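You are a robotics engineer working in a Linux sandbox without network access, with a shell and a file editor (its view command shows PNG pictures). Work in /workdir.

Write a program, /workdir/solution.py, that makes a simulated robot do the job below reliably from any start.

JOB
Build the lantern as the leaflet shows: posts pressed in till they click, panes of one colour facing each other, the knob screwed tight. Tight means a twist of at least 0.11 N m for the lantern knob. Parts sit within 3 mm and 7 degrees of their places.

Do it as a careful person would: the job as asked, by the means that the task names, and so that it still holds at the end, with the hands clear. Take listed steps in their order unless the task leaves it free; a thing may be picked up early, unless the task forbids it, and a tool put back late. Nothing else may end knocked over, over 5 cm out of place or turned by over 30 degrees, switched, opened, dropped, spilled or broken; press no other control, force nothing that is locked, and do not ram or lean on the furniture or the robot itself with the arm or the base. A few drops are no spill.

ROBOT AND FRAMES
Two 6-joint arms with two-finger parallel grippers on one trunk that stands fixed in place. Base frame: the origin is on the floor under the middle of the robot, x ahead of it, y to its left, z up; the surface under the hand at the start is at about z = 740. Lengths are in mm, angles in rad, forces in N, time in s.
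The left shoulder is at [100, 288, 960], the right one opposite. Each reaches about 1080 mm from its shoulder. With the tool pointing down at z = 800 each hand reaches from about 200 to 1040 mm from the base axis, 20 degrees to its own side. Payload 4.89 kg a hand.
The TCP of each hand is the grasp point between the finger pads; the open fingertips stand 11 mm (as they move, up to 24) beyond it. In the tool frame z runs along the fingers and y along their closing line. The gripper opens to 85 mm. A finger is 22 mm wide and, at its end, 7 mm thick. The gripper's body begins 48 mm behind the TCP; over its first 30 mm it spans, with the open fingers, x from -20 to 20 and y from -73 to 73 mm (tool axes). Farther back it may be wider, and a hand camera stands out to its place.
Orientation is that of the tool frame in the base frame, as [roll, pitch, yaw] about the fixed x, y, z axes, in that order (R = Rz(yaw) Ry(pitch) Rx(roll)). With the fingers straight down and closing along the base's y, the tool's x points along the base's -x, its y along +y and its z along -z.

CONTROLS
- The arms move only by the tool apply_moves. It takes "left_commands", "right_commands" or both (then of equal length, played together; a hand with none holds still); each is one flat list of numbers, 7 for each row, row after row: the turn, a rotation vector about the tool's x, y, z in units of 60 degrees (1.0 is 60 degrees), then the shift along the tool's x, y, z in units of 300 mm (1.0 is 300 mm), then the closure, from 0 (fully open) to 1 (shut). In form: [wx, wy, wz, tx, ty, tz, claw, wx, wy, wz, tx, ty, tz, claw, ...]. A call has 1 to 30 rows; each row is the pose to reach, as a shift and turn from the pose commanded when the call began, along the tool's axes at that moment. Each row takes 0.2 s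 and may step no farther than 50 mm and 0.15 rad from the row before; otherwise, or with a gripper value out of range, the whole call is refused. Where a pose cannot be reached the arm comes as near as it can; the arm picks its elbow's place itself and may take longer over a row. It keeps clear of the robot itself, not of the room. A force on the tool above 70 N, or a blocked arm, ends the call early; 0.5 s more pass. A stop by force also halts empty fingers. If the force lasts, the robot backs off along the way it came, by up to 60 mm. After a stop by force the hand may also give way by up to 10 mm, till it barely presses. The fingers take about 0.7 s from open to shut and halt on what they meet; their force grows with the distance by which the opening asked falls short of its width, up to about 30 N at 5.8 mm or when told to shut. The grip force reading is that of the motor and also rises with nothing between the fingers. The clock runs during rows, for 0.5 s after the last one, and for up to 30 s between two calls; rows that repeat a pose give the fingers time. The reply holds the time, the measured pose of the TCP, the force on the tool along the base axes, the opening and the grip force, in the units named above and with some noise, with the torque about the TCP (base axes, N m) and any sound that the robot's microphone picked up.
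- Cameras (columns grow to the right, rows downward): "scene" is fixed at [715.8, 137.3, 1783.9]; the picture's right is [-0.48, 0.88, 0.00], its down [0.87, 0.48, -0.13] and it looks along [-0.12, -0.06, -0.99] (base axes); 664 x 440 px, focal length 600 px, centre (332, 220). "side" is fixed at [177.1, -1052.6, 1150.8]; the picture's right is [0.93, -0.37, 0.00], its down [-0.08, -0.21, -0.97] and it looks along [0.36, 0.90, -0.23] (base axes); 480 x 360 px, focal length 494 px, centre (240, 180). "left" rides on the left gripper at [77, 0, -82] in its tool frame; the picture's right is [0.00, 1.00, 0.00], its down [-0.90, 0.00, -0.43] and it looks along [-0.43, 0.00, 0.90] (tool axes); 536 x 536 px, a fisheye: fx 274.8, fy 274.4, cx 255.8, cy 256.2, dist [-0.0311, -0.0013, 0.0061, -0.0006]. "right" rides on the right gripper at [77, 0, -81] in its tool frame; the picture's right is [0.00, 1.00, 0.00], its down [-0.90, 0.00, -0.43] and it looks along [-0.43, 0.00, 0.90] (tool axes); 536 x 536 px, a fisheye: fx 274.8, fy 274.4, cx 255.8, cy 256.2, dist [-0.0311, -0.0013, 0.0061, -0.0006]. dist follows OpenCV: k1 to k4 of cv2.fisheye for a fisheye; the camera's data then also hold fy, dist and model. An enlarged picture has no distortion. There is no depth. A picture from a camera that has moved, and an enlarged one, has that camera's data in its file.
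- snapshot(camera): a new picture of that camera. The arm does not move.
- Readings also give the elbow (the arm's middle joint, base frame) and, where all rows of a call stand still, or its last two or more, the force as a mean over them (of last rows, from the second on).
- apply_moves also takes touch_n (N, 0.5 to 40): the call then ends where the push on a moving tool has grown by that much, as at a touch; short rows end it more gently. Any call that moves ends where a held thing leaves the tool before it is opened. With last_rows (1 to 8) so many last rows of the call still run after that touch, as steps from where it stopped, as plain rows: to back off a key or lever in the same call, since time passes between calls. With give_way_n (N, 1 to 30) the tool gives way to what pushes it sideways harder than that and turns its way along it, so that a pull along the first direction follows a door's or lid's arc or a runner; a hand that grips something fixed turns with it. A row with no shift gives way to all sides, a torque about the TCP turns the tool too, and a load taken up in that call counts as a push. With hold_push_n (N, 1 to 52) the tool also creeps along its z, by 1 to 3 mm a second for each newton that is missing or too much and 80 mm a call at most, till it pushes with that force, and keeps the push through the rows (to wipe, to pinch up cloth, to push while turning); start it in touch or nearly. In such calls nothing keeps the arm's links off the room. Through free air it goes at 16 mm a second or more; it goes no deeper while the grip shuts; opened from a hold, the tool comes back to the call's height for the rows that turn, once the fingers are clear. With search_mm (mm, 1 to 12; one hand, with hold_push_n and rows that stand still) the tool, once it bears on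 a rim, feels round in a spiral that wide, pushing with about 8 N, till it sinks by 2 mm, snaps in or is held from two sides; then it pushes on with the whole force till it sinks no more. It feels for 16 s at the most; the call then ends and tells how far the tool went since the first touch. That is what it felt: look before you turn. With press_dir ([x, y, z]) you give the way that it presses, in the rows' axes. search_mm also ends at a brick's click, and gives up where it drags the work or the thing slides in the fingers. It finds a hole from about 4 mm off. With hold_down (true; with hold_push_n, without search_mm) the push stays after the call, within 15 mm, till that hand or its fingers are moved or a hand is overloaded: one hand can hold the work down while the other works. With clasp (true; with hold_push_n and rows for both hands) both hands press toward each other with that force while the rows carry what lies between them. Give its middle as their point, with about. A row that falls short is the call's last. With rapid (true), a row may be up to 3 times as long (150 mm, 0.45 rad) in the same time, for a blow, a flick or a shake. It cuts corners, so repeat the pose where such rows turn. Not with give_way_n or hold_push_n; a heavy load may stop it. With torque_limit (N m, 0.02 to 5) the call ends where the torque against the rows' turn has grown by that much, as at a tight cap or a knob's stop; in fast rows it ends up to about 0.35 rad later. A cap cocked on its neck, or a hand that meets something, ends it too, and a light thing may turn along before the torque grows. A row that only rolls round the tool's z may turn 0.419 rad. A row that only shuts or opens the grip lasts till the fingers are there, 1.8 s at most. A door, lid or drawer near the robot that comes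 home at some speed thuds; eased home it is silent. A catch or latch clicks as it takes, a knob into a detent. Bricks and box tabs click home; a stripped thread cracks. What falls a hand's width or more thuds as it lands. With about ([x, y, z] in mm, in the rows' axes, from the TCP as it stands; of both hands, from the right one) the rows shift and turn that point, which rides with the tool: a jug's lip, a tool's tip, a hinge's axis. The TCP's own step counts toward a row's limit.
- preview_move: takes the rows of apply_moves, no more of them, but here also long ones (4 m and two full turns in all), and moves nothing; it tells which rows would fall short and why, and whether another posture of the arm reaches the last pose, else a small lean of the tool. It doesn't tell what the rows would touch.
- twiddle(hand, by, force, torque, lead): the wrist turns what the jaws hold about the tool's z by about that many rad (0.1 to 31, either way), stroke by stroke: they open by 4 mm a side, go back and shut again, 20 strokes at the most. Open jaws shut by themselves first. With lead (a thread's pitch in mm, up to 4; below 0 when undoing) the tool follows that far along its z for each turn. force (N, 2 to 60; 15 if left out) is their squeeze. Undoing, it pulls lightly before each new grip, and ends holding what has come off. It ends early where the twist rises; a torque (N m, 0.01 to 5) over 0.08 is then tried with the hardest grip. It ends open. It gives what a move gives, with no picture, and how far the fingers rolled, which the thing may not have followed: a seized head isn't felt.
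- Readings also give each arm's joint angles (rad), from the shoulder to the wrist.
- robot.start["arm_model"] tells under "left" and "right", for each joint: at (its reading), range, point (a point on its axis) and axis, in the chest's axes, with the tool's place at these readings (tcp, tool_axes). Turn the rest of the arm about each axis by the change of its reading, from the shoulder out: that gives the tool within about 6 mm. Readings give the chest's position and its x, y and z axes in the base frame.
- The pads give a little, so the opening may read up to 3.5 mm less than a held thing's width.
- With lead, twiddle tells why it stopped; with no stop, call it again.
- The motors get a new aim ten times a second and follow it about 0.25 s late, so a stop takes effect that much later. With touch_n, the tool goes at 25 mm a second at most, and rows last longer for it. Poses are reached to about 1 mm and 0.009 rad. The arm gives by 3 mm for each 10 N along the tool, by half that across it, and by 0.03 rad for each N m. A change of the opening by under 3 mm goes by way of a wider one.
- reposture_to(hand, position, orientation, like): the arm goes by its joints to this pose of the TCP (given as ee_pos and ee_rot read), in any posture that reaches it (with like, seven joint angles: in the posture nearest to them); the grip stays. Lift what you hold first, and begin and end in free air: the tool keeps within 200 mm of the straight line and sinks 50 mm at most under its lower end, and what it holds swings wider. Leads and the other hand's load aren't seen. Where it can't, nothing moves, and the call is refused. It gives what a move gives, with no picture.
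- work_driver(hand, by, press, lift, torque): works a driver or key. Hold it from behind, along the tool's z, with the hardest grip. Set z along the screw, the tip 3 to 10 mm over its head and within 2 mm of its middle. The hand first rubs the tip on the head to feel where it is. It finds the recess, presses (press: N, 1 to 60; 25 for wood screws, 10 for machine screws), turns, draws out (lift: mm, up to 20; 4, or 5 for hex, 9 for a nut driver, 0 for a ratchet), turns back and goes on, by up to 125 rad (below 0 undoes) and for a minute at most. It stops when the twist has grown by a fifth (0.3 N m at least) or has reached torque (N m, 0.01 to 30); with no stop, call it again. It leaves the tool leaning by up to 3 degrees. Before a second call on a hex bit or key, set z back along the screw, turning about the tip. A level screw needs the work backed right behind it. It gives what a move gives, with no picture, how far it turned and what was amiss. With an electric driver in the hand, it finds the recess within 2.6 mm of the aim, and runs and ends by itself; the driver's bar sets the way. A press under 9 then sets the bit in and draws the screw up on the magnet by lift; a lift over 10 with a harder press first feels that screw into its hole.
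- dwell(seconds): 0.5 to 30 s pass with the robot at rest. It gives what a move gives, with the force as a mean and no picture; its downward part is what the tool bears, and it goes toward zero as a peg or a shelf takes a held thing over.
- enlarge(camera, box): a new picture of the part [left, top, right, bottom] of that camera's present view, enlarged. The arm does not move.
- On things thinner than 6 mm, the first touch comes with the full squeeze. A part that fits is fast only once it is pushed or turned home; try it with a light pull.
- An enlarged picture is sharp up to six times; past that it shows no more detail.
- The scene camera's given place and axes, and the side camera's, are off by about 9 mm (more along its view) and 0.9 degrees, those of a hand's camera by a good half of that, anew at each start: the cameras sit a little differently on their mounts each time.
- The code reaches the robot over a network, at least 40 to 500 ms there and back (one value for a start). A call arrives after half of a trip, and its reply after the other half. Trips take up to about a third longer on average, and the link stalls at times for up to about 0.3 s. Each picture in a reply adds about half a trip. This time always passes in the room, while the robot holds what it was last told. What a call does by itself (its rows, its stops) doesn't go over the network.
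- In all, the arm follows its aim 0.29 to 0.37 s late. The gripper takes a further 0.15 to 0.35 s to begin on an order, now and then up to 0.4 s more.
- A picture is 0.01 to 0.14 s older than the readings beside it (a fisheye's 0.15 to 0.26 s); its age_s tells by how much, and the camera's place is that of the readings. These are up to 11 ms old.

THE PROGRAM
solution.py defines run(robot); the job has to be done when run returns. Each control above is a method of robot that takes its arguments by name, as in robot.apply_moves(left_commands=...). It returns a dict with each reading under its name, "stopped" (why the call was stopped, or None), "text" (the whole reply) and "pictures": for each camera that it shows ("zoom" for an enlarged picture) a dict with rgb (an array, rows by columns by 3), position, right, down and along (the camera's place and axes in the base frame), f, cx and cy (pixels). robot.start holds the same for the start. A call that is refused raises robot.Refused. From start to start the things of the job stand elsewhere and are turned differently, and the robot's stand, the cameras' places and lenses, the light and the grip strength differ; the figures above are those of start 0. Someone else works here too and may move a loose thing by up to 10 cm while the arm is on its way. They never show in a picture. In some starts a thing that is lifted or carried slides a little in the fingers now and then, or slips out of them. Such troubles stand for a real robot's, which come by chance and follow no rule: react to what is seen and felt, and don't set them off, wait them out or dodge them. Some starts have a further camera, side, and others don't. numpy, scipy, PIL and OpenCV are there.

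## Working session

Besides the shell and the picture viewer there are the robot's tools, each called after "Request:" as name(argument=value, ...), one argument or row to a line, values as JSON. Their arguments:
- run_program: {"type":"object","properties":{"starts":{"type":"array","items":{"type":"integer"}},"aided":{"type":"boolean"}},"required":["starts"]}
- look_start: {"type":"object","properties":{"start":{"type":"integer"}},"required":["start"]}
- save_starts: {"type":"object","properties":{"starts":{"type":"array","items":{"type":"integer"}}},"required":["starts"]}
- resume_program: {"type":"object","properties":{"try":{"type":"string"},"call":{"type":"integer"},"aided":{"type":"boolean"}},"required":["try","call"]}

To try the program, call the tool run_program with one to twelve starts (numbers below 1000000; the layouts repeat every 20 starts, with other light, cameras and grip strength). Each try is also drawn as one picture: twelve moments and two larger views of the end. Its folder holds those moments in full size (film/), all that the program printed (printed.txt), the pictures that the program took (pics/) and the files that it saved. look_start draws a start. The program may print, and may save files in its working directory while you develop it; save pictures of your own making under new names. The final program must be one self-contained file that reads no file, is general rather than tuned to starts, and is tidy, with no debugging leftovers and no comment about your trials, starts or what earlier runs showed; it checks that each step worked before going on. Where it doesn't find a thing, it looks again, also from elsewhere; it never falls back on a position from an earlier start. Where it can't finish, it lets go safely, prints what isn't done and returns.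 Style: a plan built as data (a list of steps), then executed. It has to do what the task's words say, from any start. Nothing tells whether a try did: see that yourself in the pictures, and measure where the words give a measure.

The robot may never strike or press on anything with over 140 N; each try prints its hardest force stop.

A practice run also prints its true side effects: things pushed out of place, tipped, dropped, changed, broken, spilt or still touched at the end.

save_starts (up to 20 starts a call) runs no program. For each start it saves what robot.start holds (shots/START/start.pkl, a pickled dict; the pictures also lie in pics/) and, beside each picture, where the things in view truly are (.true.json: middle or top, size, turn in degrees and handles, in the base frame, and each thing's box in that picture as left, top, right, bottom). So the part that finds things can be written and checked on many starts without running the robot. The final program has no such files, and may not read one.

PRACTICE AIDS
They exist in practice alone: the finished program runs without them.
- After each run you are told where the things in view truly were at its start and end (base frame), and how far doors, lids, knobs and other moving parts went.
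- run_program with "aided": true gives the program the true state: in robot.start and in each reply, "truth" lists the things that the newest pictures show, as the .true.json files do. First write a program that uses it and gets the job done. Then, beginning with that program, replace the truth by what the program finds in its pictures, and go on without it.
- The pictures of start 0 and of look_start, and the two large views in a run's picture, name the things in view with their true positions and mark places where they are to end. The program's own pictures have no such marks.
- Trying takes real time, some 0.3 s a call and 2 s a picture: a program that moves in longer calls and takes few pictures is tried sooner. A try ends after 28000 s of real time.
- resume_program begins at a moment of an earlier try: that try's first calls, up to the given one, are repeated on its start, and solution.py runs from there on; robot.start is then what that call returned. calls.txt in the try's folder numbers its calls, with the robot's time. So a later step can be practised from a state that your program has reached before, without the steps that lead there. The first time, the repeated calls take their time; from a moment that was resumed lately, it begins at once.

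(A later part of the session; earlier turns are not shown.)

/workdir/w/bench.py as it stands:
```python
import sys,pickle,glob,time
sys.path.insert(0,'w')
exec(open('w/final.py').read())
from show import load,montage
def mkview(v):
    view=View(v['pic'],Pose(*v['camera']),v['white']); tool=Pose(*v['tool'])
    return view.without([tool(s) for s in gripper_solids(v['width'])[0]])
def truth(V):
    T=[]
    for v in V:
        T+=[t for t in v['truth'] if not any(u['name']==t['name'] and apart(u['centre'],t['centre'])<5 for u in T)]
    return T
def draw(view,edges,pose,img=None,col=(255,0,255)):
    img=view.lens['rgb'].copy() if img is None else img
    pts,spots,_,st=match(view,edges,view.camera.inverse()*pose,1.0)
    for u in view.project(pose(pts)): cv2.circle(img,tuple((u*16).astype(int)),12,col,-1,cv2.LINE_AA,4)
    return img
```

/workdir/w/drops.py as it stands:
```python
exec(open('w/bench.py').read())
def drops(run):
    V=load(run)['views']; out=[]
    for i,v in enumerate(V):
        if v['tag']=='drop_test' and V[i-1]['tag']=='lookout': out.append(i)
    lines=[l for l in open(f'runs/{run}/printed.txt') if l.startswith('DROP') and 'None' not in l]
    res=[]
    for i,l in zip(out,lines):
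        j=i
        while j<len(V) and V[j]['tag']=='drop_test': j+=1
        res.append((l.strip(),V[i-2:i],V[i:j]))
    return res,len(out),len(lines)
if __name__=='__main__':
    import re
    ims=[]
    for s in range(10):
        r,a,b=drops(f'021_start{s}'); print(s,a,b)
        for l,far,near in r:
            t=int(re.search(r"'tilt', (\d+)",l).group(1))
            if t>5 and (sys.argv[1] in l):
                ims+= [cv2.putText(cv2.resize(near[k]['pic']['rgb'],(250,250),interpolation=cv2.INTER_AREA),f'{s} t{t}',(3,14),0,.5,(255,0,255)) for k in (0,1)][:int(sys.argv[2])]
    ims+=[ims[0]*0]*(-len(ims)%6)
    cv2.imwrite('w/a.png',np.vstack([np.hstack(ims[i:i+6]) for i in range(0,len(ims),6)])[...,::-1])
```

Request:
run_program(
  starts=[72,73,74,75,76,77,78,79,80,81,82,83],
)

```text
start 72: the program ran to its end; ended at 819 s after 378 calls; force stops 0; side effects: none; picture: runs/022_start72/film.png
truly, at the start (base frame, mm): lantern base middle [478.0, -74.0, 755.0], turned 80.0 degrees; candle dish middle [316.0, 42.0, 748.0], turned 24.0 degrees; beeswax candle middle [597.0, -116.0, 769.0], turned 81.0 degrees; orange pane middle [468.0, 238.0, 794.0], turned -109.0 degrees; orange pane middle [555.0, 208.0, 794.0], turned -109.0 degrees; green pane middle [511.0, 223.0, 794.0], turned -109.0 degrees; green pane middle [598.0, 194.0, 794.0], turned -109.0 degrees; lantern frame middle [526.0, -272.0, 746.0], turned 36.0 degrees; lantern hood middle [358.0, -353.0, 769.0], turned 168.0 degrees; lantern post middle [518.0, 59.0, 806.0], turned -94.0 degrees; lantern post middle [564.0, 55.0, 806.0], turned -94.0 degrees; lantern post middle [610.0, 52.0, 806.0], turned -94.0 degrees; lantern post middle [656.0, 48.0, 806.0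], turned -94.0 degrees; lantern knob middle [340.0, -58.0, 754.0], turned -156.0 degrees; lantern leaflet middle [800.0, -128.0, 873.0], turned -88.0 degrees; carousel vane middle [580.0, -473.0, 763.0], turned 90.0 degrees
truly, at the end (base frame, mm): lantern base middle [478.0, -74.0, 755.0], turned 80.0 degrees; candle dish middle [477.0, -73.0, 774.0], turned -6.0 degrees; beeswax candle middle [477.0, -73.0, 799.0], turned 51.0 degrees; orange pane middle [525.0, -83.0, 815.0], turned 80.0 degrees; orange pane middle [431.0, -66.0, 815.0], turned 80.0 degrees; green pane middle [469.0, -121.0, 815.0], turned 170.0 degrees; green pane middle [487.0, -27.0, 815.0], turned 170.0 degrees; lantern frame middle [478.0, -73.0, 873.0], turned -10.0 degrees; lantern hood middle [478.0, -73.0, 900.0], turned 168.0 degrees; lantern post middle [517.0, -130.0, 816.0], turned -100.0 degrees; lantern post middle [534.0, -35.0, 816.0], turned -100.0 degrees; lantern post middle [422.0, -113.0, 816.0], turned -100.0 degrees; lantern post middle [439.0, -18.0, 816.0], turned -100.0 degrees; lantern knob middle [478.0, -73.0, 933.0], turned 173.0 degrees; carousel vane middle [484.0, -473.0, 763.0], turned 90.0 degrees; carousel vane middle [436.0, -473.0, 763.0], turned 90.0 degrees
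The lantern is built.

start 73: the program ran to its end; ended at 814 s after 345 calls; force stops 0; side effects: none; picture: runs/022_start73/film.png
truly, at the start (base frame, mm): lantern base middle [732.0, -1.0, 755.0], turned -162.0 degrees; candle dish middle [504.0, -141.0, 748.0], turned 0.0 degrees; beeswax candle middle [737.0, -332.0, 769.0], turned 91.0 degrees; orange pane middle [562.0, 231.0, 794.0], turned -64.0 degrees; orange pane middle [645.0, 270.0, 794.0], turned -64.0 degrees; green pane middle [603.0, 251.0, 794.0], turned -64.0 degrees; green pane middle [686.0, 290.0, 794.0], turned -64.0 degrees; lantern frame middle [660.0, -222.0, 746.0], turned -97.0 degrees; lantern hood middle [555.0, 0.0, 769.0], turned -76.0 degrees; lantern post middle [590.0, 130.0, 806.0], turned -91.0 degrees; lantern post middle [636.0, 129.0, 806.0], turned -91.0 degrees; lantern post middle [682.0, 128.0, 806.0], turned -91.0 degrees; lantern post middle [728.0, 127.0, 806.0], turned -91.0 degrees; lantern knob middle [539.0, -214.0, 754.0], turned -119.0 degrees; pane holder middle [624.0, 261.0, 752.0], turned 26.0 degrees; carousel vane middle [586.0, -423.0, 763.0], turned 90.0 degrees
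truly, at the end (base frame, mm): lantern base middle [731.0, -1.0, 755.0], turned -161.0 degrees; candle dish middle [731.0, -1.0, 774.0], turned 1.0 degrees; beeswax candle middle [731.0, -2.0, 799.0], turned 124.0 degrees; orange pane middle [777.0, 15.0, 815.0], turned -71.0 degrees; orange pane middle [686.0, -17.0, 815.0], turned -71.0 degrees; green pane middle [746.0, -47.0, 815.0], turned 19.0 degrees; green pane middle [716.0, 44.0, 815.0], turned 18.0 degrees; lantern frame middle [731.0, -1.0, 873.0], turned -72.0 degrees; lantern hood middle [731.0, -1.0, 900.0], turned -73.0 degrees; lantern post middle [792.0, -31.0, 816.0], turned -71.0 degrees; lantern post middle [762.0, 60.0, 816.0], turned -71.0 degrees; lantern post middle [701.0, -62.0, 816.0], turned -71.0 degrees; lantern post middle [671.0, 29.0, 816.0], turned -161.0 degrees; lantern knob middle [731.0, -1.0, 933.0], turned -106.0 degrees; carousel vane middle [538.0, -423.0, 763.0], turned 90.0 degrees; carousel vane middle [586.0, -423.0, 763.0], turned 90.0 degrees
The lantern is built.

start 74: the program ran to its end; ended at 696 s after 330 calls; force stops 0; side effects: none; picture: runs/022_start74/film.png
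truly, at the start (base frame, mm): lantern base middle [612.0, -79.0, 755.0], turned -8.0 degrees; candle dish middle [392.0, -69.0, 748.0], turned -39.0 degrees; beeswax candle middle [370.0, -202.0, 769.0], turned -125.0 degrees; orange pane middle [340.0, 186.0, 794.0], turned -78.0 degrees; orange pane middle [430.0, 205.0, 794.0], turned -78.0 degrees; green pane middle [385.0, 196.0, 794.0], turned -78.0 degrees; green pane middle [475.0, 215.0, 794.0], turned -78.0 degrees; lantern frame middle [608.0, -304.0, 746.0], turned 12.0 degrees; lantern hood middle [413.0, -366.0, 769.0], turned 97.0 degrees; lantern post middle [517.0, 43.0, 806.0], turned -84.0 degrees; lantern post middle [563.0, 48.0, 806.0], turned -84.0 degrees; lantern post middle [608.0, 53.0, 806.0], turned -84.0 degrees; lantern post middle [654.0, 58.0, 806.0], turned -84.0 degrees; lantern knob middle [453.0, -182.0, 754.0], turned -120.0 degrees; post holder middle [586.0, 51.0, 748.0], turned 6.0 degrees; lantern leaflet middle [823.0, -61.0, 873.0], turned -89.0 degrees
truly, at the end (base frame, mm): lantern base middle [612.0, -80.0, 755.0], turned -8.0 degrees; candle dish middle [611.0, -80.0, 774.0], turned -67.0 degrees; beeswax candle middle [611.0, -79.0, 799.0], turned -154.0 degrees; orange pane middle [564.0, -73.0, 815.0], turned -98.0 degrees; orange pane middle [659.0, -87.0, 815.0], turned -98.0 degrees; green pane middle [604.0, -127.0, 815.0], turned 172.0 degrees; green pane middle [618.0, -32.0, 815.0], turned 172.0 degrees; lantern frame middle [611.0, -79.0, 873.0], turned -8.0 degrees; lantern hood middle [610.0, -80.0, 900.0], turned 82.0 degrees; lantern post middle [652.0, -134.0, 816.0], turned -98.0 degrees; lantern post middle [666.0, -39.0, 816.0], turned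 -98.0 degrees; lantern post middle [557.0, -120.0, 816.0], turned -98.0 degrees; lantern post middle [571.0, -25.0, 816.0], turned -98.0 degrees; lantern knob middle [610.0, -80.0, 933.0], turned -143.0 degrees; carousel vane middle [484.0, -473.0, 763.0], turned 90.0 degrees; carousel vane middle [436.0, -473.0, 763.0], turned 90.0 degrees
The lantern is built.

start 75: the program ran to its end; ended at 777 s after 338 calls; force stops 0; side effects: none; picture: runs/022_start75/film.png
truly, at the start (base frame, mm): lantern base middle [709.0, 23.0, 755.0], turned -91.0 degrees; candle dish middle [521.0, 77.0, 748.0], turned -17.0 degrees; beeswax candle middle [469.0, -58.0, 769.0], turned 63.0 degrees; orange pane middle [507.0, 313.0, 794.0], turned -83.0 degrees; orange pane middle [599.0, 324.0, 794.0], turned -83.0 degrees; green pane middle [553.0, 318.0, 794.0], turned -83.0 degrees; green pane middle [645.0, 329.0, 794.0], turned -83.0 degrees; lantern frame middle [764.0, -204.0, 746.0], turned -83.0 degrees; lantern hood middle [555.0, -20.0, 769.0], turned 179.0 degrees; lantern post middle [589.0, 162.0, 806.0], turned -73.0 degrees; lantern post middle [633.0, 175.0, 806.0], turned -73.0 degrees; lantern post middle [677.0, 189.0, 806.0], turned -73.0 degrees; lantern post middle [721.0, 203.0, 806.0], turned -73.0 degrees; lantern knob middle [595.0, -284.0, 754.0], turned 167.0 degrees; pane holder middle [576.0, 321.0, 752.0], turned 7.0 degrees; post holder middle [655.0, 182.0, 748.0], turned 17.0 degrees
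truly, at the end (base frame, mm): lantern base middle [709.0, 24.0, 755.0], turned -91.0 degrees; candle dish middle [708.0, 24.0, 774.0], turned -98.0 degrees; beeswax candle middle [708.0, 24.0, 799.0], turned 42.0 degrees; orange pane middle [661.0, 24.0, 815.0], turned -91.0 degrees; orange pane middle [757.0, 23.0, 815.0], turned -91.0 degrees; green pane middle [708.0, -24.0, 815.0], turned -1.0 degrees; green pane middle [709.0, 72.0, 815.0], turned -1.0 degrees; lantern frame middle [709.0, 24.0, 873.0], turned -91.0 degrees; lantern hood middle [709.0, 24.0, 900.0], turned 177.0 degrees; lantern post middle [756.0, -25.0, 816.0], turned -90.0 degrees; lantern post middle [757.0, 71.0, 816.0], turned -91.0 degrees; lantern post middle [660.0, -24.0, 816.0], turned -91.0 degrees; lantern post middle [661.0, 72.0, 816.0], turned -90.0 degrees; lantern knob middle [709.0, 24.0, 933.0], turned 123.0 degrees; carousel vane middle [538.0, -373.0, 763.0], turned 90.0 degrees; carousel vane middle [586.0, -373.0, 763.0], turned 90.0 degrees
The lantern is built.

start 76: the program ran to its end; ended at 757 s after 378 calls; force stops 0; side effects: none; picture: runs/022_start76/film.png
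truly, at the start (base frame, mm): lantern base middle [736.0, -7.0, 755.0], turned -41.0 degrees; candle dish middle [467.0, 25.0, 748.0], turned -38.0 degrees; beeswax candle middle [560.0, -81.0, 769.0], turned 147.0 degrees; orange pane middle [549.0, 220.0, 794.0], turned -79.0 degrees; orange pane middle [640.0, 238.0, 794.0], turned -79.0 degrees; green pane middle [595.0, 229.0, 794.0], turned -79.0 degrees; green pane middle [685.0, 247.0, 794.0], turned -79.0 degrees; lantern frame middle [758.0, -244.0, 746.0], turned -110.0 degrees; lantern hood middle [573.0, -183.0, 769.0], turned 122.0 degrees; lantern post middle [599.0, 125.0, 806.0], turned -90.0 degrees; lantern post middle [645.0, 125.0, 806.0], turned -90.0 degrees; lantern post middle [691.0, 125.0, 806.0], turned -90.0 degrees; lantern post middle [737.0, 125.0, 806.0], turned -90.0 degrees; lantern knob middle [453.0, -170.0, 754.0], turned -85.0 degrees; pane holder middle [617.0, 234.0, 752.0], turned 11.0 degrees; post holder middle [668.0, 125.0, 748.0], turned 0.0 degrees
truly, at the end (base frame, mm): lantern base middle [734.0, -5.0, 755.0], turned -41.0 degrees; candle dish middle [733.0, -6.0, 774.0], turned -7.0 degrees; beeswax candle middle [733.0, -6.0, 799.0], turned -122.0 degrees; orange pane middle [770.0, -36.0, 815.0], turned -131.0 degrees; orange pane middle [698.0, 26.0, 815.0], turned 49.0 degrees; green pane middle [702.0, -41.0, 815.0], turned -41.0 degrees; green pane middle [765.0, 32.0, 815.0], turned -41.0 degrees; lantern frame middle [733.0, -5.0, 873.0], turned -41.0 degrees; lantern hood middle [733.0, -5.0, 900.0], turned 138.0 degrees; lantern post middle [739.0, -73.0, 816.0], turned -40.0 degrees; lantern post middle [801.0, 0.0, 816.0], turned -41.0 degrees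; lantern post middle [666.0, -10.0, 816.0], turned -40.0 degrees; lantern post middle [729.0, 63.0, 816.0], turned -41.0 degrees; lantern knob middle [733.0, -5.0, 933.0], turned -53.0 degrees; carousel vane middle [538.0, -423.0, 763.0], turned 90.0 degrees; carousel vane middle [586.0, -423.0, 763.0], turned 90.0 degrees
The lantern is built.

start 77: the program ran to its end; ended at 749 s after 345 calls; force stops 0; side effects: none; picture: runs/022_start77/film.png
truly, at the start (base frame, mm): lantern base middle [628.0, -55.0, 755.0], turned -92.0 degrees; candle dish middle [814.0, -93.0, 748.0], turned -125.0 degrees; beeswax candle middle [518.0, 102.0, 769.0], turned -99.0 degrees; orange pane middle [635.0, 207.0, 794.0], turned -72.0 degrees; orange pane middle [722.0, 235.0, 794.0], turned -72.0 degrees; green pane middle [678.0, 221.0, 794.0], turned -72.0 degrees; green pane middle [766.0, 249.0, 794.0], turned -72.0 degrees; lantern frame middle [744.0, -280.0, 746.0], turned 65.0 degrees; lantern hood middle [473.0, -71.0, 769.0], turned -7.0 degrees; lantern post middle [630.0, 79.0, 806.0], turned -98.0 degrees; lantern post middle [676.0, 72.0, 806.0], turned -98.0 degrees; lantern post middle [721.0, 66.0, 806.0], turned -98.0 degrees; lantern post middle [767.0, 59.0, 806.0], turned -98.0 degrees; lantern knob middle [465.0, -351.0, 754.0], turned 66.0 degrees; pane holder middle [700.0, 228.0, 752.0], turned 18.0 degrees; post holder middle [699.0, 69.0, 748.0], turned -8.0 degrees
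truly, at the end (base frame, mm): lantern base middle [627.0, -56.0, 755.0], turned -92.0 degrees; candle dish middle [626.0, -56.0, 774.0], turned -126.0 degrees; beeswax candle middle [627.0, -55.0, 799.0], turned -120.0 degrees; orange pane middle [674.0, -57.0, 815.0], turned -92.0 degrees; orange pane middle [579.0, -54.0, 815.0], turned -92.0 degrees; green pane middle [625.0, -103.0, 815.0], turned -2.0 degrees; green pane middle [628.0, -7.0, 815.0], turned -2.0 degrees; lantern frame middle [626.0, -55.0, 873.0], turned 88.0 degrees; lantern hood middle [626.0, -55.0, 900.0], turned -3.0 degrees; lantern post middle [673.0, -105.0, 816.0], turned -92.0 degrees; lantern post middle [676.0, -9.0, 816.0], turned -92.0 degrees; lantern post middle [577.0, -102.0, 816.0], turned -92.0 degrees; lantern post middle [580.0, -6.0, 816.0], turned -92.0 degrees; lantern knob middle [626.0, -55.0, 933.0], turned 66.0 degrees; carousel vane middle [538.0, -473.0, 763.0], turned 90.0 degrees; carousel vane middle [586.0, -473.0, 763.0], turned 90.0 degrees
tune the right camera: the base is not where it was seen
The lantern is built.

start 78: the program ran to its end; ended at 876 s after 384 calls; force stops 0; side effects: none; picture: runs/022_start78/film.png
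truly, at the start (base frame, mm): lantern base middle [343.0, -87.0, 755.0], turned -4.0 degrees; candle dish middle [402.0, 145.0, 748.0], turned -47.0 degrees; beeswax candle middle [305.0, -213.0, 769.0], turned 133.0 degrees; orange pane middle [501.0, 182.0, 794.0], turned -68.0 degrees; orange pane middle [586.0, 217.0, 794.0], turned -68.0 degrees; green pane middle [544.0, 199.0, 794.0], turned -68.0 degrees; green pane middle [629.0, 234.0, 794.0], turned -68.0 degrees; lantern frame middle [681.0, -306.0, 746.0], turned -167.0 degrees; lantern hood middle [371.0, -338.0, 769.0], turned 33.0 degrees; lantern post middle [471.0, -7.0, 806.0], turned -114.0 degrees; lantern post middle [513.0, -26.0, 806.0], turned -114.0 degrees; lantern post middle [555.0, -45.0, 806.0], turned -114.0 degrees; lantern post middle [597.0, -64.0, 806.0], turned -114.0 degrees; lantern knob middle [486.0, -139.0, 754.0], turned -112.0 degrees; carousel vane middle [628.0, -473.0, 763.0], turned 90.0 degrees; carousel vane middle [580.0, -473.0, 763.0], turned 90.0 degrees
truly, at the end (base frame, mm): lantern base middle [340.0, -90.0, 755.0], turned -4.0 degrees; candle dish middle [339.0, -90.0, 774.0], turned -70.0 degrees; beeswax candle middle [340.0, -89.0, 799.0], turned 109.0 degrees; orange pane middle [388.0, -93.0, 815.0], turned -93.0 degrees; orange pane middle [292.0, -87.0, 815.0], turned -94.0 degrees; green pane middle [336.0, -138.0, 815.0], turned -4.0 degrees; green pane middle [342.0, -41.0, 815.0], turned -4.0 degrees; lantern frame middle [340.0, -90.0, 873.0], turned 176.0 degrees; lantern hood middle [340.0, -90.0, 900.0], turned -5.0 degrees; lantern post middle [385.0, -141.0, 816.0], turned -93.0 degrees; lantern post middle [391.0, -45.0, 816.0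], turned -93.0 degrees; lantern post middle [289.0, -135.0, 816.0], turned -94.0 degrees; lantern post middle [295.0, -39.0, 816.0], turned -93.0 degrees; lantern knob middle [340.0, -90.0, 933.0], turned -157.0 degrees; carousel vane middle [484.0, -473.0, 763.0], turned 90.0 degrees; carousel vane middle [436.0, -473.0, 763.0], turned 90.0 degrees
lay the frame on the posts: the frame is not between the fingers
The lantern is built.

start 79: the program ran to its end; ended at 789 s after 364 calls; force stops 0; side effects: none; picture: runs/022_start79/film.png
truly, at the start (base frame, mm): lantern base middle [481.0, 7.0, 755.0], turned -85.0 degrees; candle dish middle [647.0, 22.0, 748.0], turned 136.0 degrees; beeswax candle middle [343.0, 112.0, 769.0], turned -14.0 degrees; orange pane middle [448.0, 286.0, 794.0], turned -98.0 degrees; orange pane middle [539.0, 273.0, 794.0], turned -98.0 degrees; green pane middle [493.0, 280.0, 794.0], turned -98.0 degrees; green pane middle [584.0, 267.0, 794.0], turned -98.0 degrees; lantern frame middle [551.0, -286.0, 746.0], turned 171.0 degrees; lantern hood middle [342.0, -301.0, 769.0], turned 12.0 degrees; lantern post middle [443.0, 122.0, 806.0], turned -80.0 degrees; lantern post middle [489.0, 129.0, 806.0], turned -80.0 degrees; lantern post middle [534.0, 137.0, 806.0], turned -80.0 degrees; lantern post middle [579.0, 145.0, 806.0], turned -80.0 degrees; lantern knob middle [499.0, -133.0, 754.0], turned -120.0 degrees; lantern leaflet middle [806.0, -25.0, 873.0], turned -90.0 degrees; post holder middle [511.0, 133.0, 748.0], turned 10.0 degrees
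truly, at the end (base frame, mm): lantern base middle [480.0, 7.0, 755.0], turned -84.0 degrees; candle dish middle [480.0, 7.0, 774.0], turned 122.0 degrees; beeswax candle middle [479.0, 7.0, 799.0], turned -28.0 degrees; orange pane middle [528.0, 11.0, 815.0], turned 96.0 degrees; orange pane middle [432.0, 2.0, 815.0], turned 96.0 degrees; green pane middle [484.0, -40.0, 815.0], turned -174.0 degrees; green pane middle [475.0, 55.0, 815.0], turned -174.0 degrees; lantern frame middle [479.0, 7.0, 873.0], turned -175.0 degrees; lantern hood middle [479.0, 7.0, 900.0], turned 4.0 degrees; lantern post middle [532.0, -36.0, 816.0], turned -84.0 degrees; lantern post middle [523.0, 59.0, 816.0], turned -85.0 degrees; lantern post middle [437.0, -45.0, 816.0], turned -85.0 degrees; lantern post middle [428.0, 50.0, 816.0], turned -85.0 degrees; lantern knob middle [479.0, 7.0, 933.0], turned -173.0 degrees; carousel vane middle [484.0, -423.0, 763.0], turned 90.0 degrees; carousel vane middle [436.0, -423.0, 763.0], turned 90.0 degrees
slide in the first green pane: the green pane slipped out of the fingers
The lantern is built.

start 80: the program ran to its end; ended at 756 s after 375 calls; force stops 0; side effects: none; picture: runs/022_start80/film.png
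truly, at the start (base frame, mm): lantern base middle [663.0, 15.0, 755.0], turned -5.0 degrees; candle dish middle [485.0, 212.0, 748.0], turned -102.0 degrees; beeswax candle middle [478.0, 70.0, 769.0], turned -143.0 degrees; orange pane middle [602.0, 303.0, 794.0], turned -77.0 degrees; orange pane middle [691.0, 324.0, 794.0], turned -77.0 degrees; green pane middle [646.0, 314.0, 794.0], turned -77.0 degrees; green pane middle [736.0, 335.0, 794.0], turned -77.0 degrees; lantern frame middle [648.0, -160.0, 746.0], turned -25.0 degrees; lantern hood middle [482.0, -75.0, 769.0], turned 62.0 degrees; lantern post middle [612.0, 152.0, 806.0], turned -82.0 degrees; lantern post middle [658.0, 158.0, 806.0], turned -82.0 degrees; lantern post middle [703.0, 165.0, 806.0], turned -82.0 degrees; lantern post middle [749.0, 171.0, 806.0], turned -82.0 degrees; lantern knob middle [731.0, -291.0, 754.0], turned 136.0 degrees; pane holder middle [669.0, 319.0, 752.0], turned 13.0 degrees; post holder middle [680.0, 162.0, 748.0], turned 8.0 degrees
truly, at the end (base frame, mm): lantern base middle [663.0, 15.0, 755.0], turned -5.0 degrees; candle dish middle [663.0, 16.0, 774.0], turned -128.0 degrees; beeswax candle middle [662.0, 16.0, 799.0], turned -168.0 degrees; orange pane middle [711.0, 12.0, 815.0], turned -95.0 degrees; orange pane middle [615.0, 19.0, 815.0], turned -95.0 degrees; green pane middle [659.0, -32.0, 815.0], turned -5.0 degrees; green pane middle [667.0, 63.0, 815.0], turned -5.0 degrees; lantern frame middle [663.0, 15.0, 873.0], turned -95.0 degrees; lantern hood middle [663.0, 15.0, 900.0], turned 174.0 degrees; lantern post middle [707.0, -37.0, 816.0], turned -95.0 degrees; lantern post middle [715.0, 59.0, 816.0], turned -95.0 degrees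; lantern post middle [611.0, -28.0, 816.0], turned -95.0 degrees; lantern post middle [620.0, 67.0, 816.0], turned -95.0 degrees; lantern knob middle [663.0, 15.0, 933.0], turned 169.0 degrees; carousel vane middle [538.0, -373.0, 763.0], turned 90.0 degrees; carousel vane middle [586.0, -373.0, 763.0], turned 90.0 degrees
set the hood into the frame: the hood slipped out of the fingers
The lantern is built.

start 81: the program ran to its end; ended at 695 s after 352 calls; force stops 0; side effects: none; picture: runs/022_start81/film.png
truly, at the start (base frame, mm): lantern base middle [598.0, 111.0, 755.0], turned 77.0 degrees; candle dish middle [741.0, 114.0, 748.0], turned 38.0 degrees; beeswax candle middle [466.0, 155.0, 769.0], turned -125.0 degrees; orange pane middle [545.0, 396.0, 794.0], turned -104.0 degrees; orange pane middle [634.0, 374.0, 794.0], turned -104.0 degrees; green pane middle [589.0, 385.0, 794.0], turned -104.0 degrees; green pane middle [679.0, 363.0, 794.0], turned -104.0 degrees; lantern frame middle [751.0, -125.0, 746.0], turned 69.0 degrees; lantern hood middle [496.0, -81.0, 769.0], turned -120.0 degrees; lantern post middle [508.0, 257.0, 806.0], turned -99.0 degrees; lantern post middle [554.0, 250.0, 806.0], turned -99.0 degrees; lantern post middle [599.0, 242.0, 806.0], turned -99.0 degrees; lantern post middle [645.0, 235.0, 806.0], turned -99.0 degrees; lantern knob middle [486.0, -216.0, 754.0], turned -50.0 degrees; pane holder middle [612.0, 380.0, 752.0], turned -14.0 degrees; post holder middle [577.0, 246.0, 748.0], turned -9.0 degrees
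truly, at the end (base frame, mm): lantern base middle [599.0, 108.0, 755.0], turned 77.0 degrees; candle dish middle [599.0, 109.0, 774.0], turned 21.0 degrees; beeswax candle middle [599.0, 108.0, 799.0], turned -118.0 degrees; orange pane middle [553.0, 120.0, 815.0], turned 77.0 degrees; orange pane middle [646.0, 97.0, 815.0], turned -103.0 degrees; green pane middle [589.0, 62.0, 815.0], turned 167.0 degrees; green pane middle [610.0, 156.0, 815.0], turned 167.0 degrees; lantern frame middle [599.0, 108.0, 873.0], turned 77.0 degrees; lantern hood middle [599.0, 108.0, 900.0], turned -104.0 degrees; lantern post middle [636.0, 51.0, 816.0], turned -103.0 degrees; lantern post middle [657.0, 145.0, 816.0], turned -103.0 degrees; lantern post middle [542.0, 72.0, 816.0], turned -103.0 degrees; lantern post middle [563.0, 166.0, 816.0], turned -103.0 degrees; lantern knob middle [599.0, 108.0, 933.0], turned -43.0 degrees; carousel vane middle [538.0, -323.0, 763.0], turned 90.0 degrees; carousel vane middle [586.0, -323.0, 763.0], turned 90.0 degrees
set the dish into the ring: the dish slipped out of the fingers
The lantern is built.

start 82: the program ran to its end; ended at 826 s after 377 calls; force stops 0; side effects: none; picture: runs/022_start82/film.png
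truly, at the start (base frame, mm): lantern base middle [668.0, 35.0, 755.0], turned -81.0 degrees; candle dish middle [804.0, 66.0, 748.0], turned 45.0 degrees; beeswax candle middle [515.0, 170.0, 769.0], turned 65.0 degrees; orange pane middle [610.0, 309.0, 794.0], turned -74.0 degrees; orange pane middle [699.0, 335.0, 794.0], turned -74.0 degrees; green pane middle [654.0, 322.0, 794.0], turned -74.0 degrees; green pane middle [743.0, 348.0, 794.0], turned -74.0 degrees; lantern frame middle [752.0, -195.0, 746.0], turned -116.0 degrees; lantern hood middle [537.0, -122.0, 769.0], turned 86.0 degrees; lantern post middle [664.0, 163.0, 806.0], turned -96.0 degrees; lantern post middle [710.0, 159.0, 806.0], turned -96.0 degrees; lantern post middle [756.0, 154.0, 806.0], turned -96.0 degrees; lantern post middle [801.0, 149.0, 806.0], turned -96.0 degrees; lantern knob middle [557.0, 33.0, 754.0], turned -3.0 degrees; pane holder middle [677.0, 329.0, 752.0], turned 16.0 degrees; post holder middle [733.0, 156.0, 748.0], turned -6.0 degrees
truly, at the end (base frame, mm): lantern base middle [668.0, 34.0, 755.0], turned -81.0 degrees; candle dish middle [668.0, 34.0, 774.0], turned 11.0 degrees; beeswax candle middle [668.0, 34.0, 799.0], turned 94.0 degrees; orange pane middle [716.0, 42.0, 815.0], turned -81.0 degrees; orange pane middle [622.0, 27.0, 815.0], turned -81.0 degrees; green pane middle [676.0, -13.0, 815.0], turned 9.0 degrees; green pane middle [660.0, 82.0, 815.0], turned 9.0 degrees; lantern frame middle [668.0, 34.0, 873.0], turned -82.0 degrees; lantern hood middle [668.0, 34.0, 900.0], turned 97.0 degrees; lantern post middle [723.0, -5.0, 816.0], turned -81.0 degrees; lantern post middle [708.0, 89.0, 816.0], turned -80.0 degrees; lantern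 post middle [629.0, -21.0, 816.0], turned -81.0 degrees; lantern post middle [613.0, 74.0, 816.0], turned -81.0 degrees; lantern knob middle [668.0, 34.0, 933.0], turned 23.0 degrees; carousel vane middle [538.0, -373.0, 763.0], turned 90.0 degrees; carousel vane middle [586.0, -373.0, 763.0], turned 90.0 degrees
The lantern is built.

start 83: the program ran to its end; ended at 701 s after 340 calls; force stops 0; side effects: none; picture: runs/022_start83/film.png
truly, at the start (base frame, mm): lantern base middle [729.0, 74.0, 755.0], turned 25.0 degrees; candle dish middle [564.0, 122.0, 748.0], turned -12.0 degrees; beeswax candle middle [484.0, 169.0, 769.0], turned 112.0 degrees; orange pane middle [597.0, 326.0, 794.0], turned -54.0 degrees; orange pane middle [672.0, 380.0, 794.0], turned -54.0 degrees; green pane middle [634.0, 353.0, 794.0], turned -54.0 degrees; green pane middle [709.0, 406.0, 794.0], turned -54.0 degrees; lantern frame middle [669.0, -185.0, 746.0], turned 98.0 degrees; lantern hood middle [496.0, -24.0, 769.0], turned -15.0 degrees; lantern post middle [599.0, 234.0, 806.0], turned -90.0 degrees; lantern post middle [645.0, 234.0, 806.0], turned -90.0 degrees; lantern post middle [691.0, 234.0, 806.0], turned -90.0 degrees; lantern post middle [737.0, 234.0, 806.0], turned -90.0 degrees; lantern knob middle [497.0, -178.0, 754.0], turned 142.0 degrees; pane holder middle [653.0, 366.0, 752.0], turned 36.0 degrees; post holder middle [668.0, 234.0, 748.0], turned 0.0 degrees
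truly, at the end (base frame, mm): lantern base middle [729.0, 75.0, 755.0], turned 26.0 degrees; candle dish middle [730.0, 75.0, 774.0], turned 35.0 degrees; beeswax candle middle [729.0, 75.0, 799.0], turned 157.0 degrees; orange pane middle [772.0, 97.0, 815.0], turned -64.0 degrees; orange pane middle [686.0, 55.0, 815.0], turned -64.0 degrees; green pane middle [750.0, 32.0, 815.0], turned 26.0 degrees; green pane middle [709.0, 119.0, 815.0], turned 26.0 degrees; lantern frame middle [730.0, 76.0, 873.0], turned -154.0 degrees; lantern hood middle [730.0, 76.0, 900.0], turned 25.0 degrees; lantern post middle [794.0, 53.0, 816.0], turned -64.0 degrees; lantern post middle [752.0, 139.0, 816.0], turned -64.0 degrees; lantern post middle [707.0, 11.0, 816.0], turned -64.0 degrees; lantern post middle [665.0, 97.0, 816.0], turned -64.0 degrees; lantern knob middle [730.0, 76.0, 933.0], turned -174.0 degrees; carousel vane middle [538.0, -323.0, 763.0], turned 90.0 degrees; carousel vane middle [586.0, -323.0, 763.0], turned 90.0 degrees
set the hood into the frame: the hood is not between the fingers
The lantern is built.
```

View /workdir/runs/022_start78/film.png

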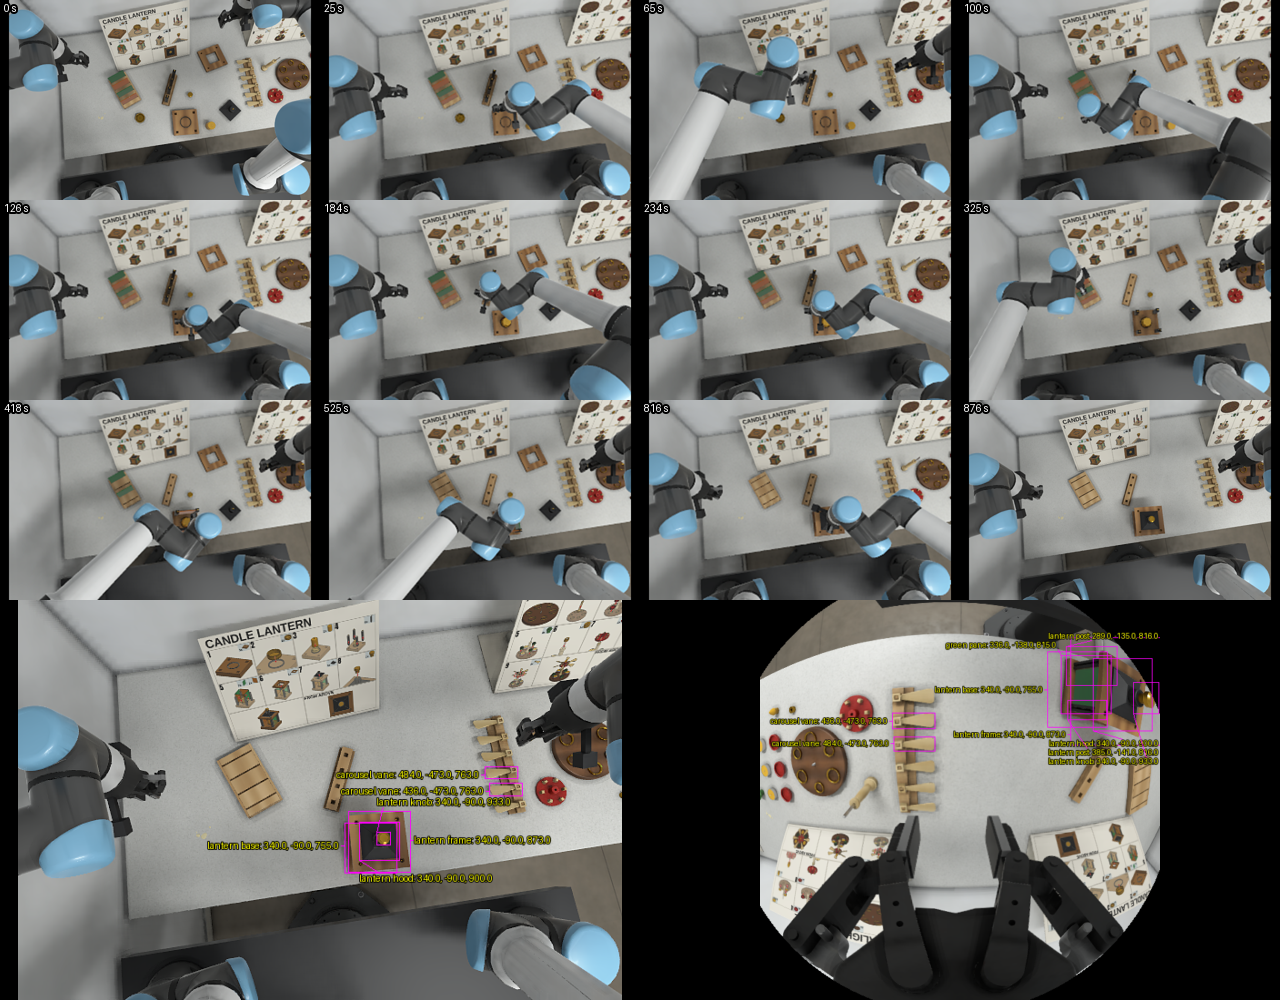

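```bash
cd /workdir; ls runs/022_start78 ; ls runs/022_start78/pics | wc -l; head -5 runs/022_start78/calls.txt; cat runs/022_start78/printed.txt; df -h . | tail -1; du -sh runs
```

```text
calls.txt
film
film.png
pics
printed.txt
solution.py
328
1 1.7 s apply_moves
2 5.6 s apply_moves
3 6.0 s snapshot
4 6.5 s snapshot
5 9.7 s apply_moves
lay the frame on the posts: the frame is not between the fingers
The lantern is built.
/dev/vda        252G  7.1G   75G   9% /
5.7G	runs
```

```bash
cd /workdir && sed -i "1d" w/t9.py && sed -i "s/^if __name__=='__main__':/if sys.argv[0].endswith('drops.py'):/" w/drops.py && export OMP_NUM_THREADS=1 OPENBLAS_NUM_THREADS=1 && time timeout 560 python3 w/t9.py "post" 2>&1 | sort -n | tail -40
```

```text
0 4 post tilt 90.0 | far q0.29 e[ 1.  1. -2.] t90 wrong 0.17 | near q0.77 e[0. 0. 1.] t90 4s
0 5 post tilt 13.0 | far q0.42 e[ 0. -3. -7.] t12 wrong 0.18 | near q0.50 e[ 1. -1. -2.] t13 4s
1 4 post tilt 0.0 | far q0.67 e[ 0. -0. -4.] t1 wrong 0.08 | near q0.43 e[ 0. -0. -2.] t1 4s
1 5 post tilt 0.0 | far q0.14 e[-2. -1. -4.] t2 wrong 0.10 | near q0.47 e[ 90. -14.  27.] t15 4s
2 4 post tilt 83.0 | far q0.43 e[-1. -1. -1.] t83 wrong 0.27 | near q0.67 e[-0. -1.  1.] t83 4s
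2 5 post tilt 109.0 | far q0.28 e[-44. -95.  -4.] t88 wrong 0.28 | near q0.66 e[-0.  0. -1.] t110 4s
3 4 post tilt 90.0 | far q0.23 e[-1. -1. -2.] t90 wrong 0.12 | near q0.58 e[-1. -0.  1.] t90 4s
3 5 post tilt 0.0 | far q0.47 e[-2. -2.  2.] t0 wrong 0.15 | near q0.34 e[-1. -1. -1.] t1 4s
4 4 post tilt 0.0 | far q0.49 e[-1. -2.  0.] t1 wrong 0.43 | near q0.51 e[ 0. -0. -1.] t0 4s
4 5 post tilt 0.0 | far q0.36 e[ 87. -25.  22.] t7 wrong 0.36 | near q0.15 e[ 66. 121. -26.] t88 5s
5 4 post tilt 97.0 | far q0.13 e[  8.  10. -17.] t100 wrong 0.13 | near q0.50 e[ 1.  0. -4.] t98 3s
5 5 post tilt 91.0 | far q0.21 e[-1. -1. -1.] t92 wrong 0.15 | near q0.56 e[ 0. -1. -0.] t91 4s
6 4 post tilt 0.0 | far q0.62 e[ 1. -4.  6.] t1 wrong 0.14 | near q0.42 e[ 1. -1.  1.] t1 4s
6 5 post tilt 0.0 | far q0.34 e[-1. -1. -0.] t2 wrong 0.15 | near q0.47 e[ 0. -1. -1.] t0 4s
7 4 post tilt 0.0 | far q0.34 e[-1. -1. -1.] t0 wrong 0.08 | near q0.49 e[-2. -0.  0.] t0 3s
7 5 post tilt 0.0 | far q0.35 e[ 0. -1. -1.] t1 wrong 0.09 | near q0.67 e[-1. -1. -1.] t0 4s
8 3 post tilt 0.0 | far q0.30 e[ 3.  2. -7.] t0 wrong 0.10 | near q0.17 e[ 1.  2. -8.] t1 4s
8 4 post tilt 0.0 | far q0.21 e[-0. -2. -1.] t2 wrong 0.09 | near q0.23 e[ 2. -1. -4.] t2 3s
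9 4 post tilt 0.0 | far q0.56 e[ -2.   2. -12.] t0 wrong 0.56 | near q0.77 e[ 0. -0. -1.] t0 3s
9 5 post tilt 79.0 | far q0.33 e[ 0. -3. -1.] t81 wrong 0.14 | near q0.46 e[-0.  0.  2.] t78 2s
real	1m22.981s
user	2m34.167s
sys	0m4.220s
```

```bash
cd /workdir && grep -h DROP runs/021_start*/printed.txt | sed 's/array//g; s/np.float64//g' | sort | cut -c1-150 | grep -v "dish\|hood"
```

```text
DROP candle 4 9 [ 409. -283.  740.] (([  5., -11.]), 29.0, 'tilt', 0, 'yaw', -92.0, [740.0, 799.0])
DROP candle 4 9 [483. 169. 740.] (([7., 1.]), 29.0, 'tilt', 0, 'yaw', 109.0, [740.0, 799.0])
DROP candle 6 11 [ 446. -170.  740.] (([  2., -24.]), 29.0, 'tilt', 0, 'yaw', 147.0, [740.0, 799.0])
DROP candle 6 11 [382. 207. 740.] (([-25.,  -1.]), 29.0, 'tilt', 0, 'yaw', -125.0, [740.0, 799.0])
DROP candle 6 11 [479.  69. 740.] (([8., 1.]), 29.0, 'tilt', 0, 'yaw', -144.0, [740.0, 799.0])
DROP candle 7 12 [ 454. -193.  740.] (([ 1., -1.]), 29.0, 'tilt', 0, 'yaw', 120.0, [740.0, 799.0])
DROP candle 7 12 [516. 170. 740.] (([-1., -1.]), 29.0, 'tilt', 0, 'yaw', 55.0, [740.0, 799.0])
DROP candle 8 13 [466. 155. 740.] (([ 8., -9.]), 20.0, 'tilt', 90, 'yaw', -103.0, [737.0, 783.0])
DROP candle 9 13 [374. -63. 740.] (([-21.,  22.]), 29.0, 'tilt', 0, 'yaw', -53.0, [740.0, 799.0])
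DROP green pane 10 14 [743. 347. 745.] (([ 45., -23.]), 20.0, 'tilt', 112, 'yaw', -74.0, [740.0, 780.0])
DROP green pane 5 10 [559. 325. 745.] (([50.,  5.]), 17.0, 'tilt', 108, 'yaw', -86.0, [740.0, 774.0])
DROP green pane 5 10 [634. 353. 745.] (([-20., -14.]), 65.0, 'tilt', 31, 'yaw', -54.0, [762.0, 848.0])
DROP green pane 6 11 [560. 231. 745.] (([25.,  1.]), 65.0, 'tilt', 31, 'yaw', -87.0, [763.0, 848.0])
DROP green pane 6 11 [573. 278. 745.] (([-24.,  -2.]), 65.0, 'tilt', 31, 'yaw', -85.0, [762.0, 848.0])
DROP green pane 6 11 [589. 386. 745.] (([ 36., -10.]), 53.0, 'tilt', 54, 'yaw', -104.0, [763.0, 824.0])
DROP green pane 7 12 [467. 319. 745.] (([-25.,  -1.]), 65.0, 'tilt', 31, 'yaw', -86.0, [763.0, 848.0])
DROP green pane 7 12 [611. 243. 745.] (([-40.,  -6.]), 48.0, 'tilt', 61, 'yaw', -80.0, [763.0, 813.0])
DROP green pane 7 12 [736. 334. 745.] (([-1.,  3.]), 54.0, 'tilt', 0, 'yaw', -76.0, [745.0, 843.0])
DROP green pane 8 13 [735. 336. 745.] (([ 1., -1.]), 63.0, 'tilt', 15, 'yaw', -77.0, [744.0, 862.0])
DROP green pane 9 14 [603. 247. 745.] (([18., 16.]), 65.0, 'tilt', 31, 'yaw', -53.0, [762.0, 848.0])
DROP green pane 9 14 [655. 322. 745.] (([-24.,  -9.]), 66.0, 'tilt', 31, 'yaw', -74.0, [762.0, 849.0])
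DROP green pane 9 14 [709. 406. 745.] (([38., 29.]), 17.0, 'tilt', 109, 'yaw', -54.0, [740.0, 775.0])
DROP knob 10 14 [ 478. -248.  740.] (([-10.,  31.]), 14.0, 'tilt', 0, 'yaw', 47.0, [740.0, 768.0])
DROP knob 4 9 [ 486. -216.  740.] (([-0., -0.]), 14.0, 'tilt', 0, 'yaw', -66.0, [740.0, 768.0])
DROP knob 4 9 [558.  33. 740.] (([ 0., -2.]), 14.0, 'tilt', 0, 'yaw', -17.0, [740.0, 768.0])
DROP knob 5 10 [ 344. -281.  740.] (([-6., 60.]), 14.0, 'tilt', 180, 'yaw', 70.0, [740.0, 768.0])
DROP knob 6 11 [ 578. -100.  740.] (([-2., -1.]), 14.0, 'tilt', 0, 'yaw', -34.0, [740.0, 768.0])
DROP knob 6 11 [467.  50. 740.] (([-0., -0.]), 14.0, 'tilt', 0, 'yaw', -136.0, [740.0, 768.0])
DROP knob 8 13 [ 469. -247.  740.] (([-4.,  1.]), 14.0, 'tilt', 0, 'yaw', 18.0, [740.0, 768.0])
DROP knob 8 13 [ 497. -178.  740.] (([-60., -63.]), 14.0, 'tilt', 90, 'yaw', 122.0, [735.0, 772.0])
DROP knob 8 13 [ 732. -291.  740.] (([-19., -50.]), 14.0, 'tilt', 180, 'yaw', 161.0, [740.0, 768.0])
DROP knob 8 13 [684.  16. 740.] (([ 2., -2.]), 14.0, 'tilt', 0, 'yaw', -63.0, [740.0, 768.0])
DROP orange pane 10 14 [567. 236. 745.] (([-39.,  -2.]), 72.0, 'tilt', 17, 'yaw', -80.0, [765.0, 860.0])
DROP orange pane 4 9 [606. 234. 745.] (([-1.,  0.]), 54.0, 'tilt', 2, 'yaw', -87.0, [745.0, 843.0])
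DROP orange pane 5 10 [513. 324. 745.] (([-39.,  -2.]), 53.0, 'tilt', 54, 'yaw', -86.0, [763.0, 824.0])
DROP orange pane 5 10 [543. 397. 745.] (([-49.,  14.]), 17.0, 'tilt', 108, 'yaw', -103.0, [740.0, 773.0])
DROP orange pane 5 10 [602. 303. 745.] (([23.,  6.]), 65.0, 'tilt', 31, 'yaw', -77.0, [763.0, 848.0])
DROP orange pane 6 11 [474. 318. 745.] (([-24.,  -1.]), 65.0, 'tilt', 31, 'yaw', -90.0, [762.0, 848.0])
DROP orange pane 6 11 [671. 380. 745.] (([-30., -23.]), 53.0, 'tilt', 54, 'yaw', -55.0, [763.0, 824.0])
DROP orange pane 7 12 [566. 218. 745.] (([31., 23.]), 53.0, 'tilt', 54, 'yaw', -53.0, [763.0, 824.0])
DROP orange pane 7 12 [610. 309. 745.] (([ 1., -2.]), 54.0, 'tilt', 0, 'yaw', -74.0, [745.0, 843.0])
DROP orange pane 7 12 [633. 375. 745.] (([25., -6.]), 65.0, 'tilt', 31, 'yaw', -104.0, [763.0, 848.0])
DROP orange pane 8 13 [515. 228. 745.] (([38.,  3.]), 53.0, 'tilt', 54, 'yaw', -87.0, [763.0, 824.0])
DROP orange pane 8 13 [567. 219. 745.] (([-1., -0.]), 54.0, 'tilt', 0, 'yaw', -53.0, [745.0, 843.0])
DROP orange pane 8 13 [597. 326. 745.] (([-1.,  2.]), 54.0, 'tilt', 0, 'yaw', -55.0, [745.0, 843.0])
DROP orange pane 9 14 [513. 323. 745.] (([-0.,  2.]), 54.0, 'tilt', 0, 'yaw', -86.0, [745.0, 843.0])
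DROP orange pane 9 14 [618. 283. 745.] (([26.,  1.]), 65.0, 'tilt', 31, 'yaw', -85.0, [762.0, 848.0])
DROP orange pane 9 14 [699. 335. 745.] (([-37., -13.]), 53.0, 'tilt', 54, 'yaw', -74.0, [763.0, 824.0])
DROP post 5 10 [508. 258. 747.] (([-0., -1.]), 66.0, 'tilt', 0, 'yaw', -99.0, [747.0, 866.0])
DROP post 5 10 [556. 175. 747.] (([0., 1.]), 66.0, 'tilt', 0, 'yaw', -99.0, [747.0, 866.0])
DROP post 5 10 [596. 124. 747.] (([-1.,  1.]), 66.0, 'tilt', 0, 'yaw', -90.0, [747.0, 866.0])
DROP post 6 11 [405. 108. 747.] (([-2., -0.]), 66.0, 'tilt', 0, 'yaw', -81.0, [747.0, 866.0])
DROP post 6 11 [450. 116. 747.] (([-1.,  0.]), 66.0, 'tilt', 0, 'yaw', -80.0, [747.0, 866.0])
DROP post 6 11 [505.  70. 747.] (([ 0., -1.]), 66.0, 'tilt', 0, 'yaw', -70.0, [747.0, 866.0])
DROP post 6 11 [550. 124. 747.] (([-1.,  1.]), 66.0, 'tilt', 0, 'yaw', -90.0, [747.0, 866.0])
DROP post 6 11 [612. 151. 747.] (([-43., -30.]), 8.0, 'tilt', 90, 'yaw', 87.0, [740.0, 756.0])
DROP post 6 11 [644. 234. 747.] (([ 1., -0.]), 66.0, 'tilt', 0, 'yaw', -89.0, [747.0, 866.0])
DROP post 6 11 [658. 158. 747.] (([11., -1.]), 68.0, 'tilt', 13, 'yaw', -82.0, [748.0, 868.0])
DROP post 7 12 [373. 157. 747.] (([-0.,  0.]), 66.0, 'tilt', 0, 'yaw', -86.0, [747.0, 866.0])
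DROP post 7 12 [553. 200. 747.] (([23., 60.]), 17.0, 'tilt', 97, 'yaw', 138.0, [739.0, 775.0])
DROP post 7 12 [553. 250. 747.] (([1., 0.]), 66.0, 'tilt', 0, 'yaw', -97.0, [747.0, 866.0])
DROP post 7 12 [601. 167. 747.] (([0., 2.]), 66.0, 'tilt', 0, 'yaw', -99.0, [747.0, 866.0])
DROP post 8 12 [419. 158. 747.] (([ 44., -56.]), 34.0, 'tilt', 79, 'yaw', -142.0, [753.0, 794.0])
DROP post 8 12 [548.  83. 747.] (([-35.,  24.]), 59.0, 'tilt', 0, 'yaw', -73.0, [740.0, 859.0])
DROP post 8 12 [598. 194. 747.] (([-87., -63.]), 9.0, 'tilt', 91, 'yaw', 71.0, [740.0, 758.0])
DROP post 8 12 [598. 235. 747.] (([  48., -103.]), 8.0, 'tilt', 90, 'yaw', -116.0, [740.0, 756.0])
DROP post 8 12 [664. 164. 747.] (([-16., -76.]), 35.0, 'tilt', 83, 'yaw', -81.0, [760.0, 791.0])
DROP post 8 12 [710. 159. 747.] (([-10.,  21.]), 24.0, 'tilt', 109, 'yaw', 84.0, [736.0, 791.0])
```

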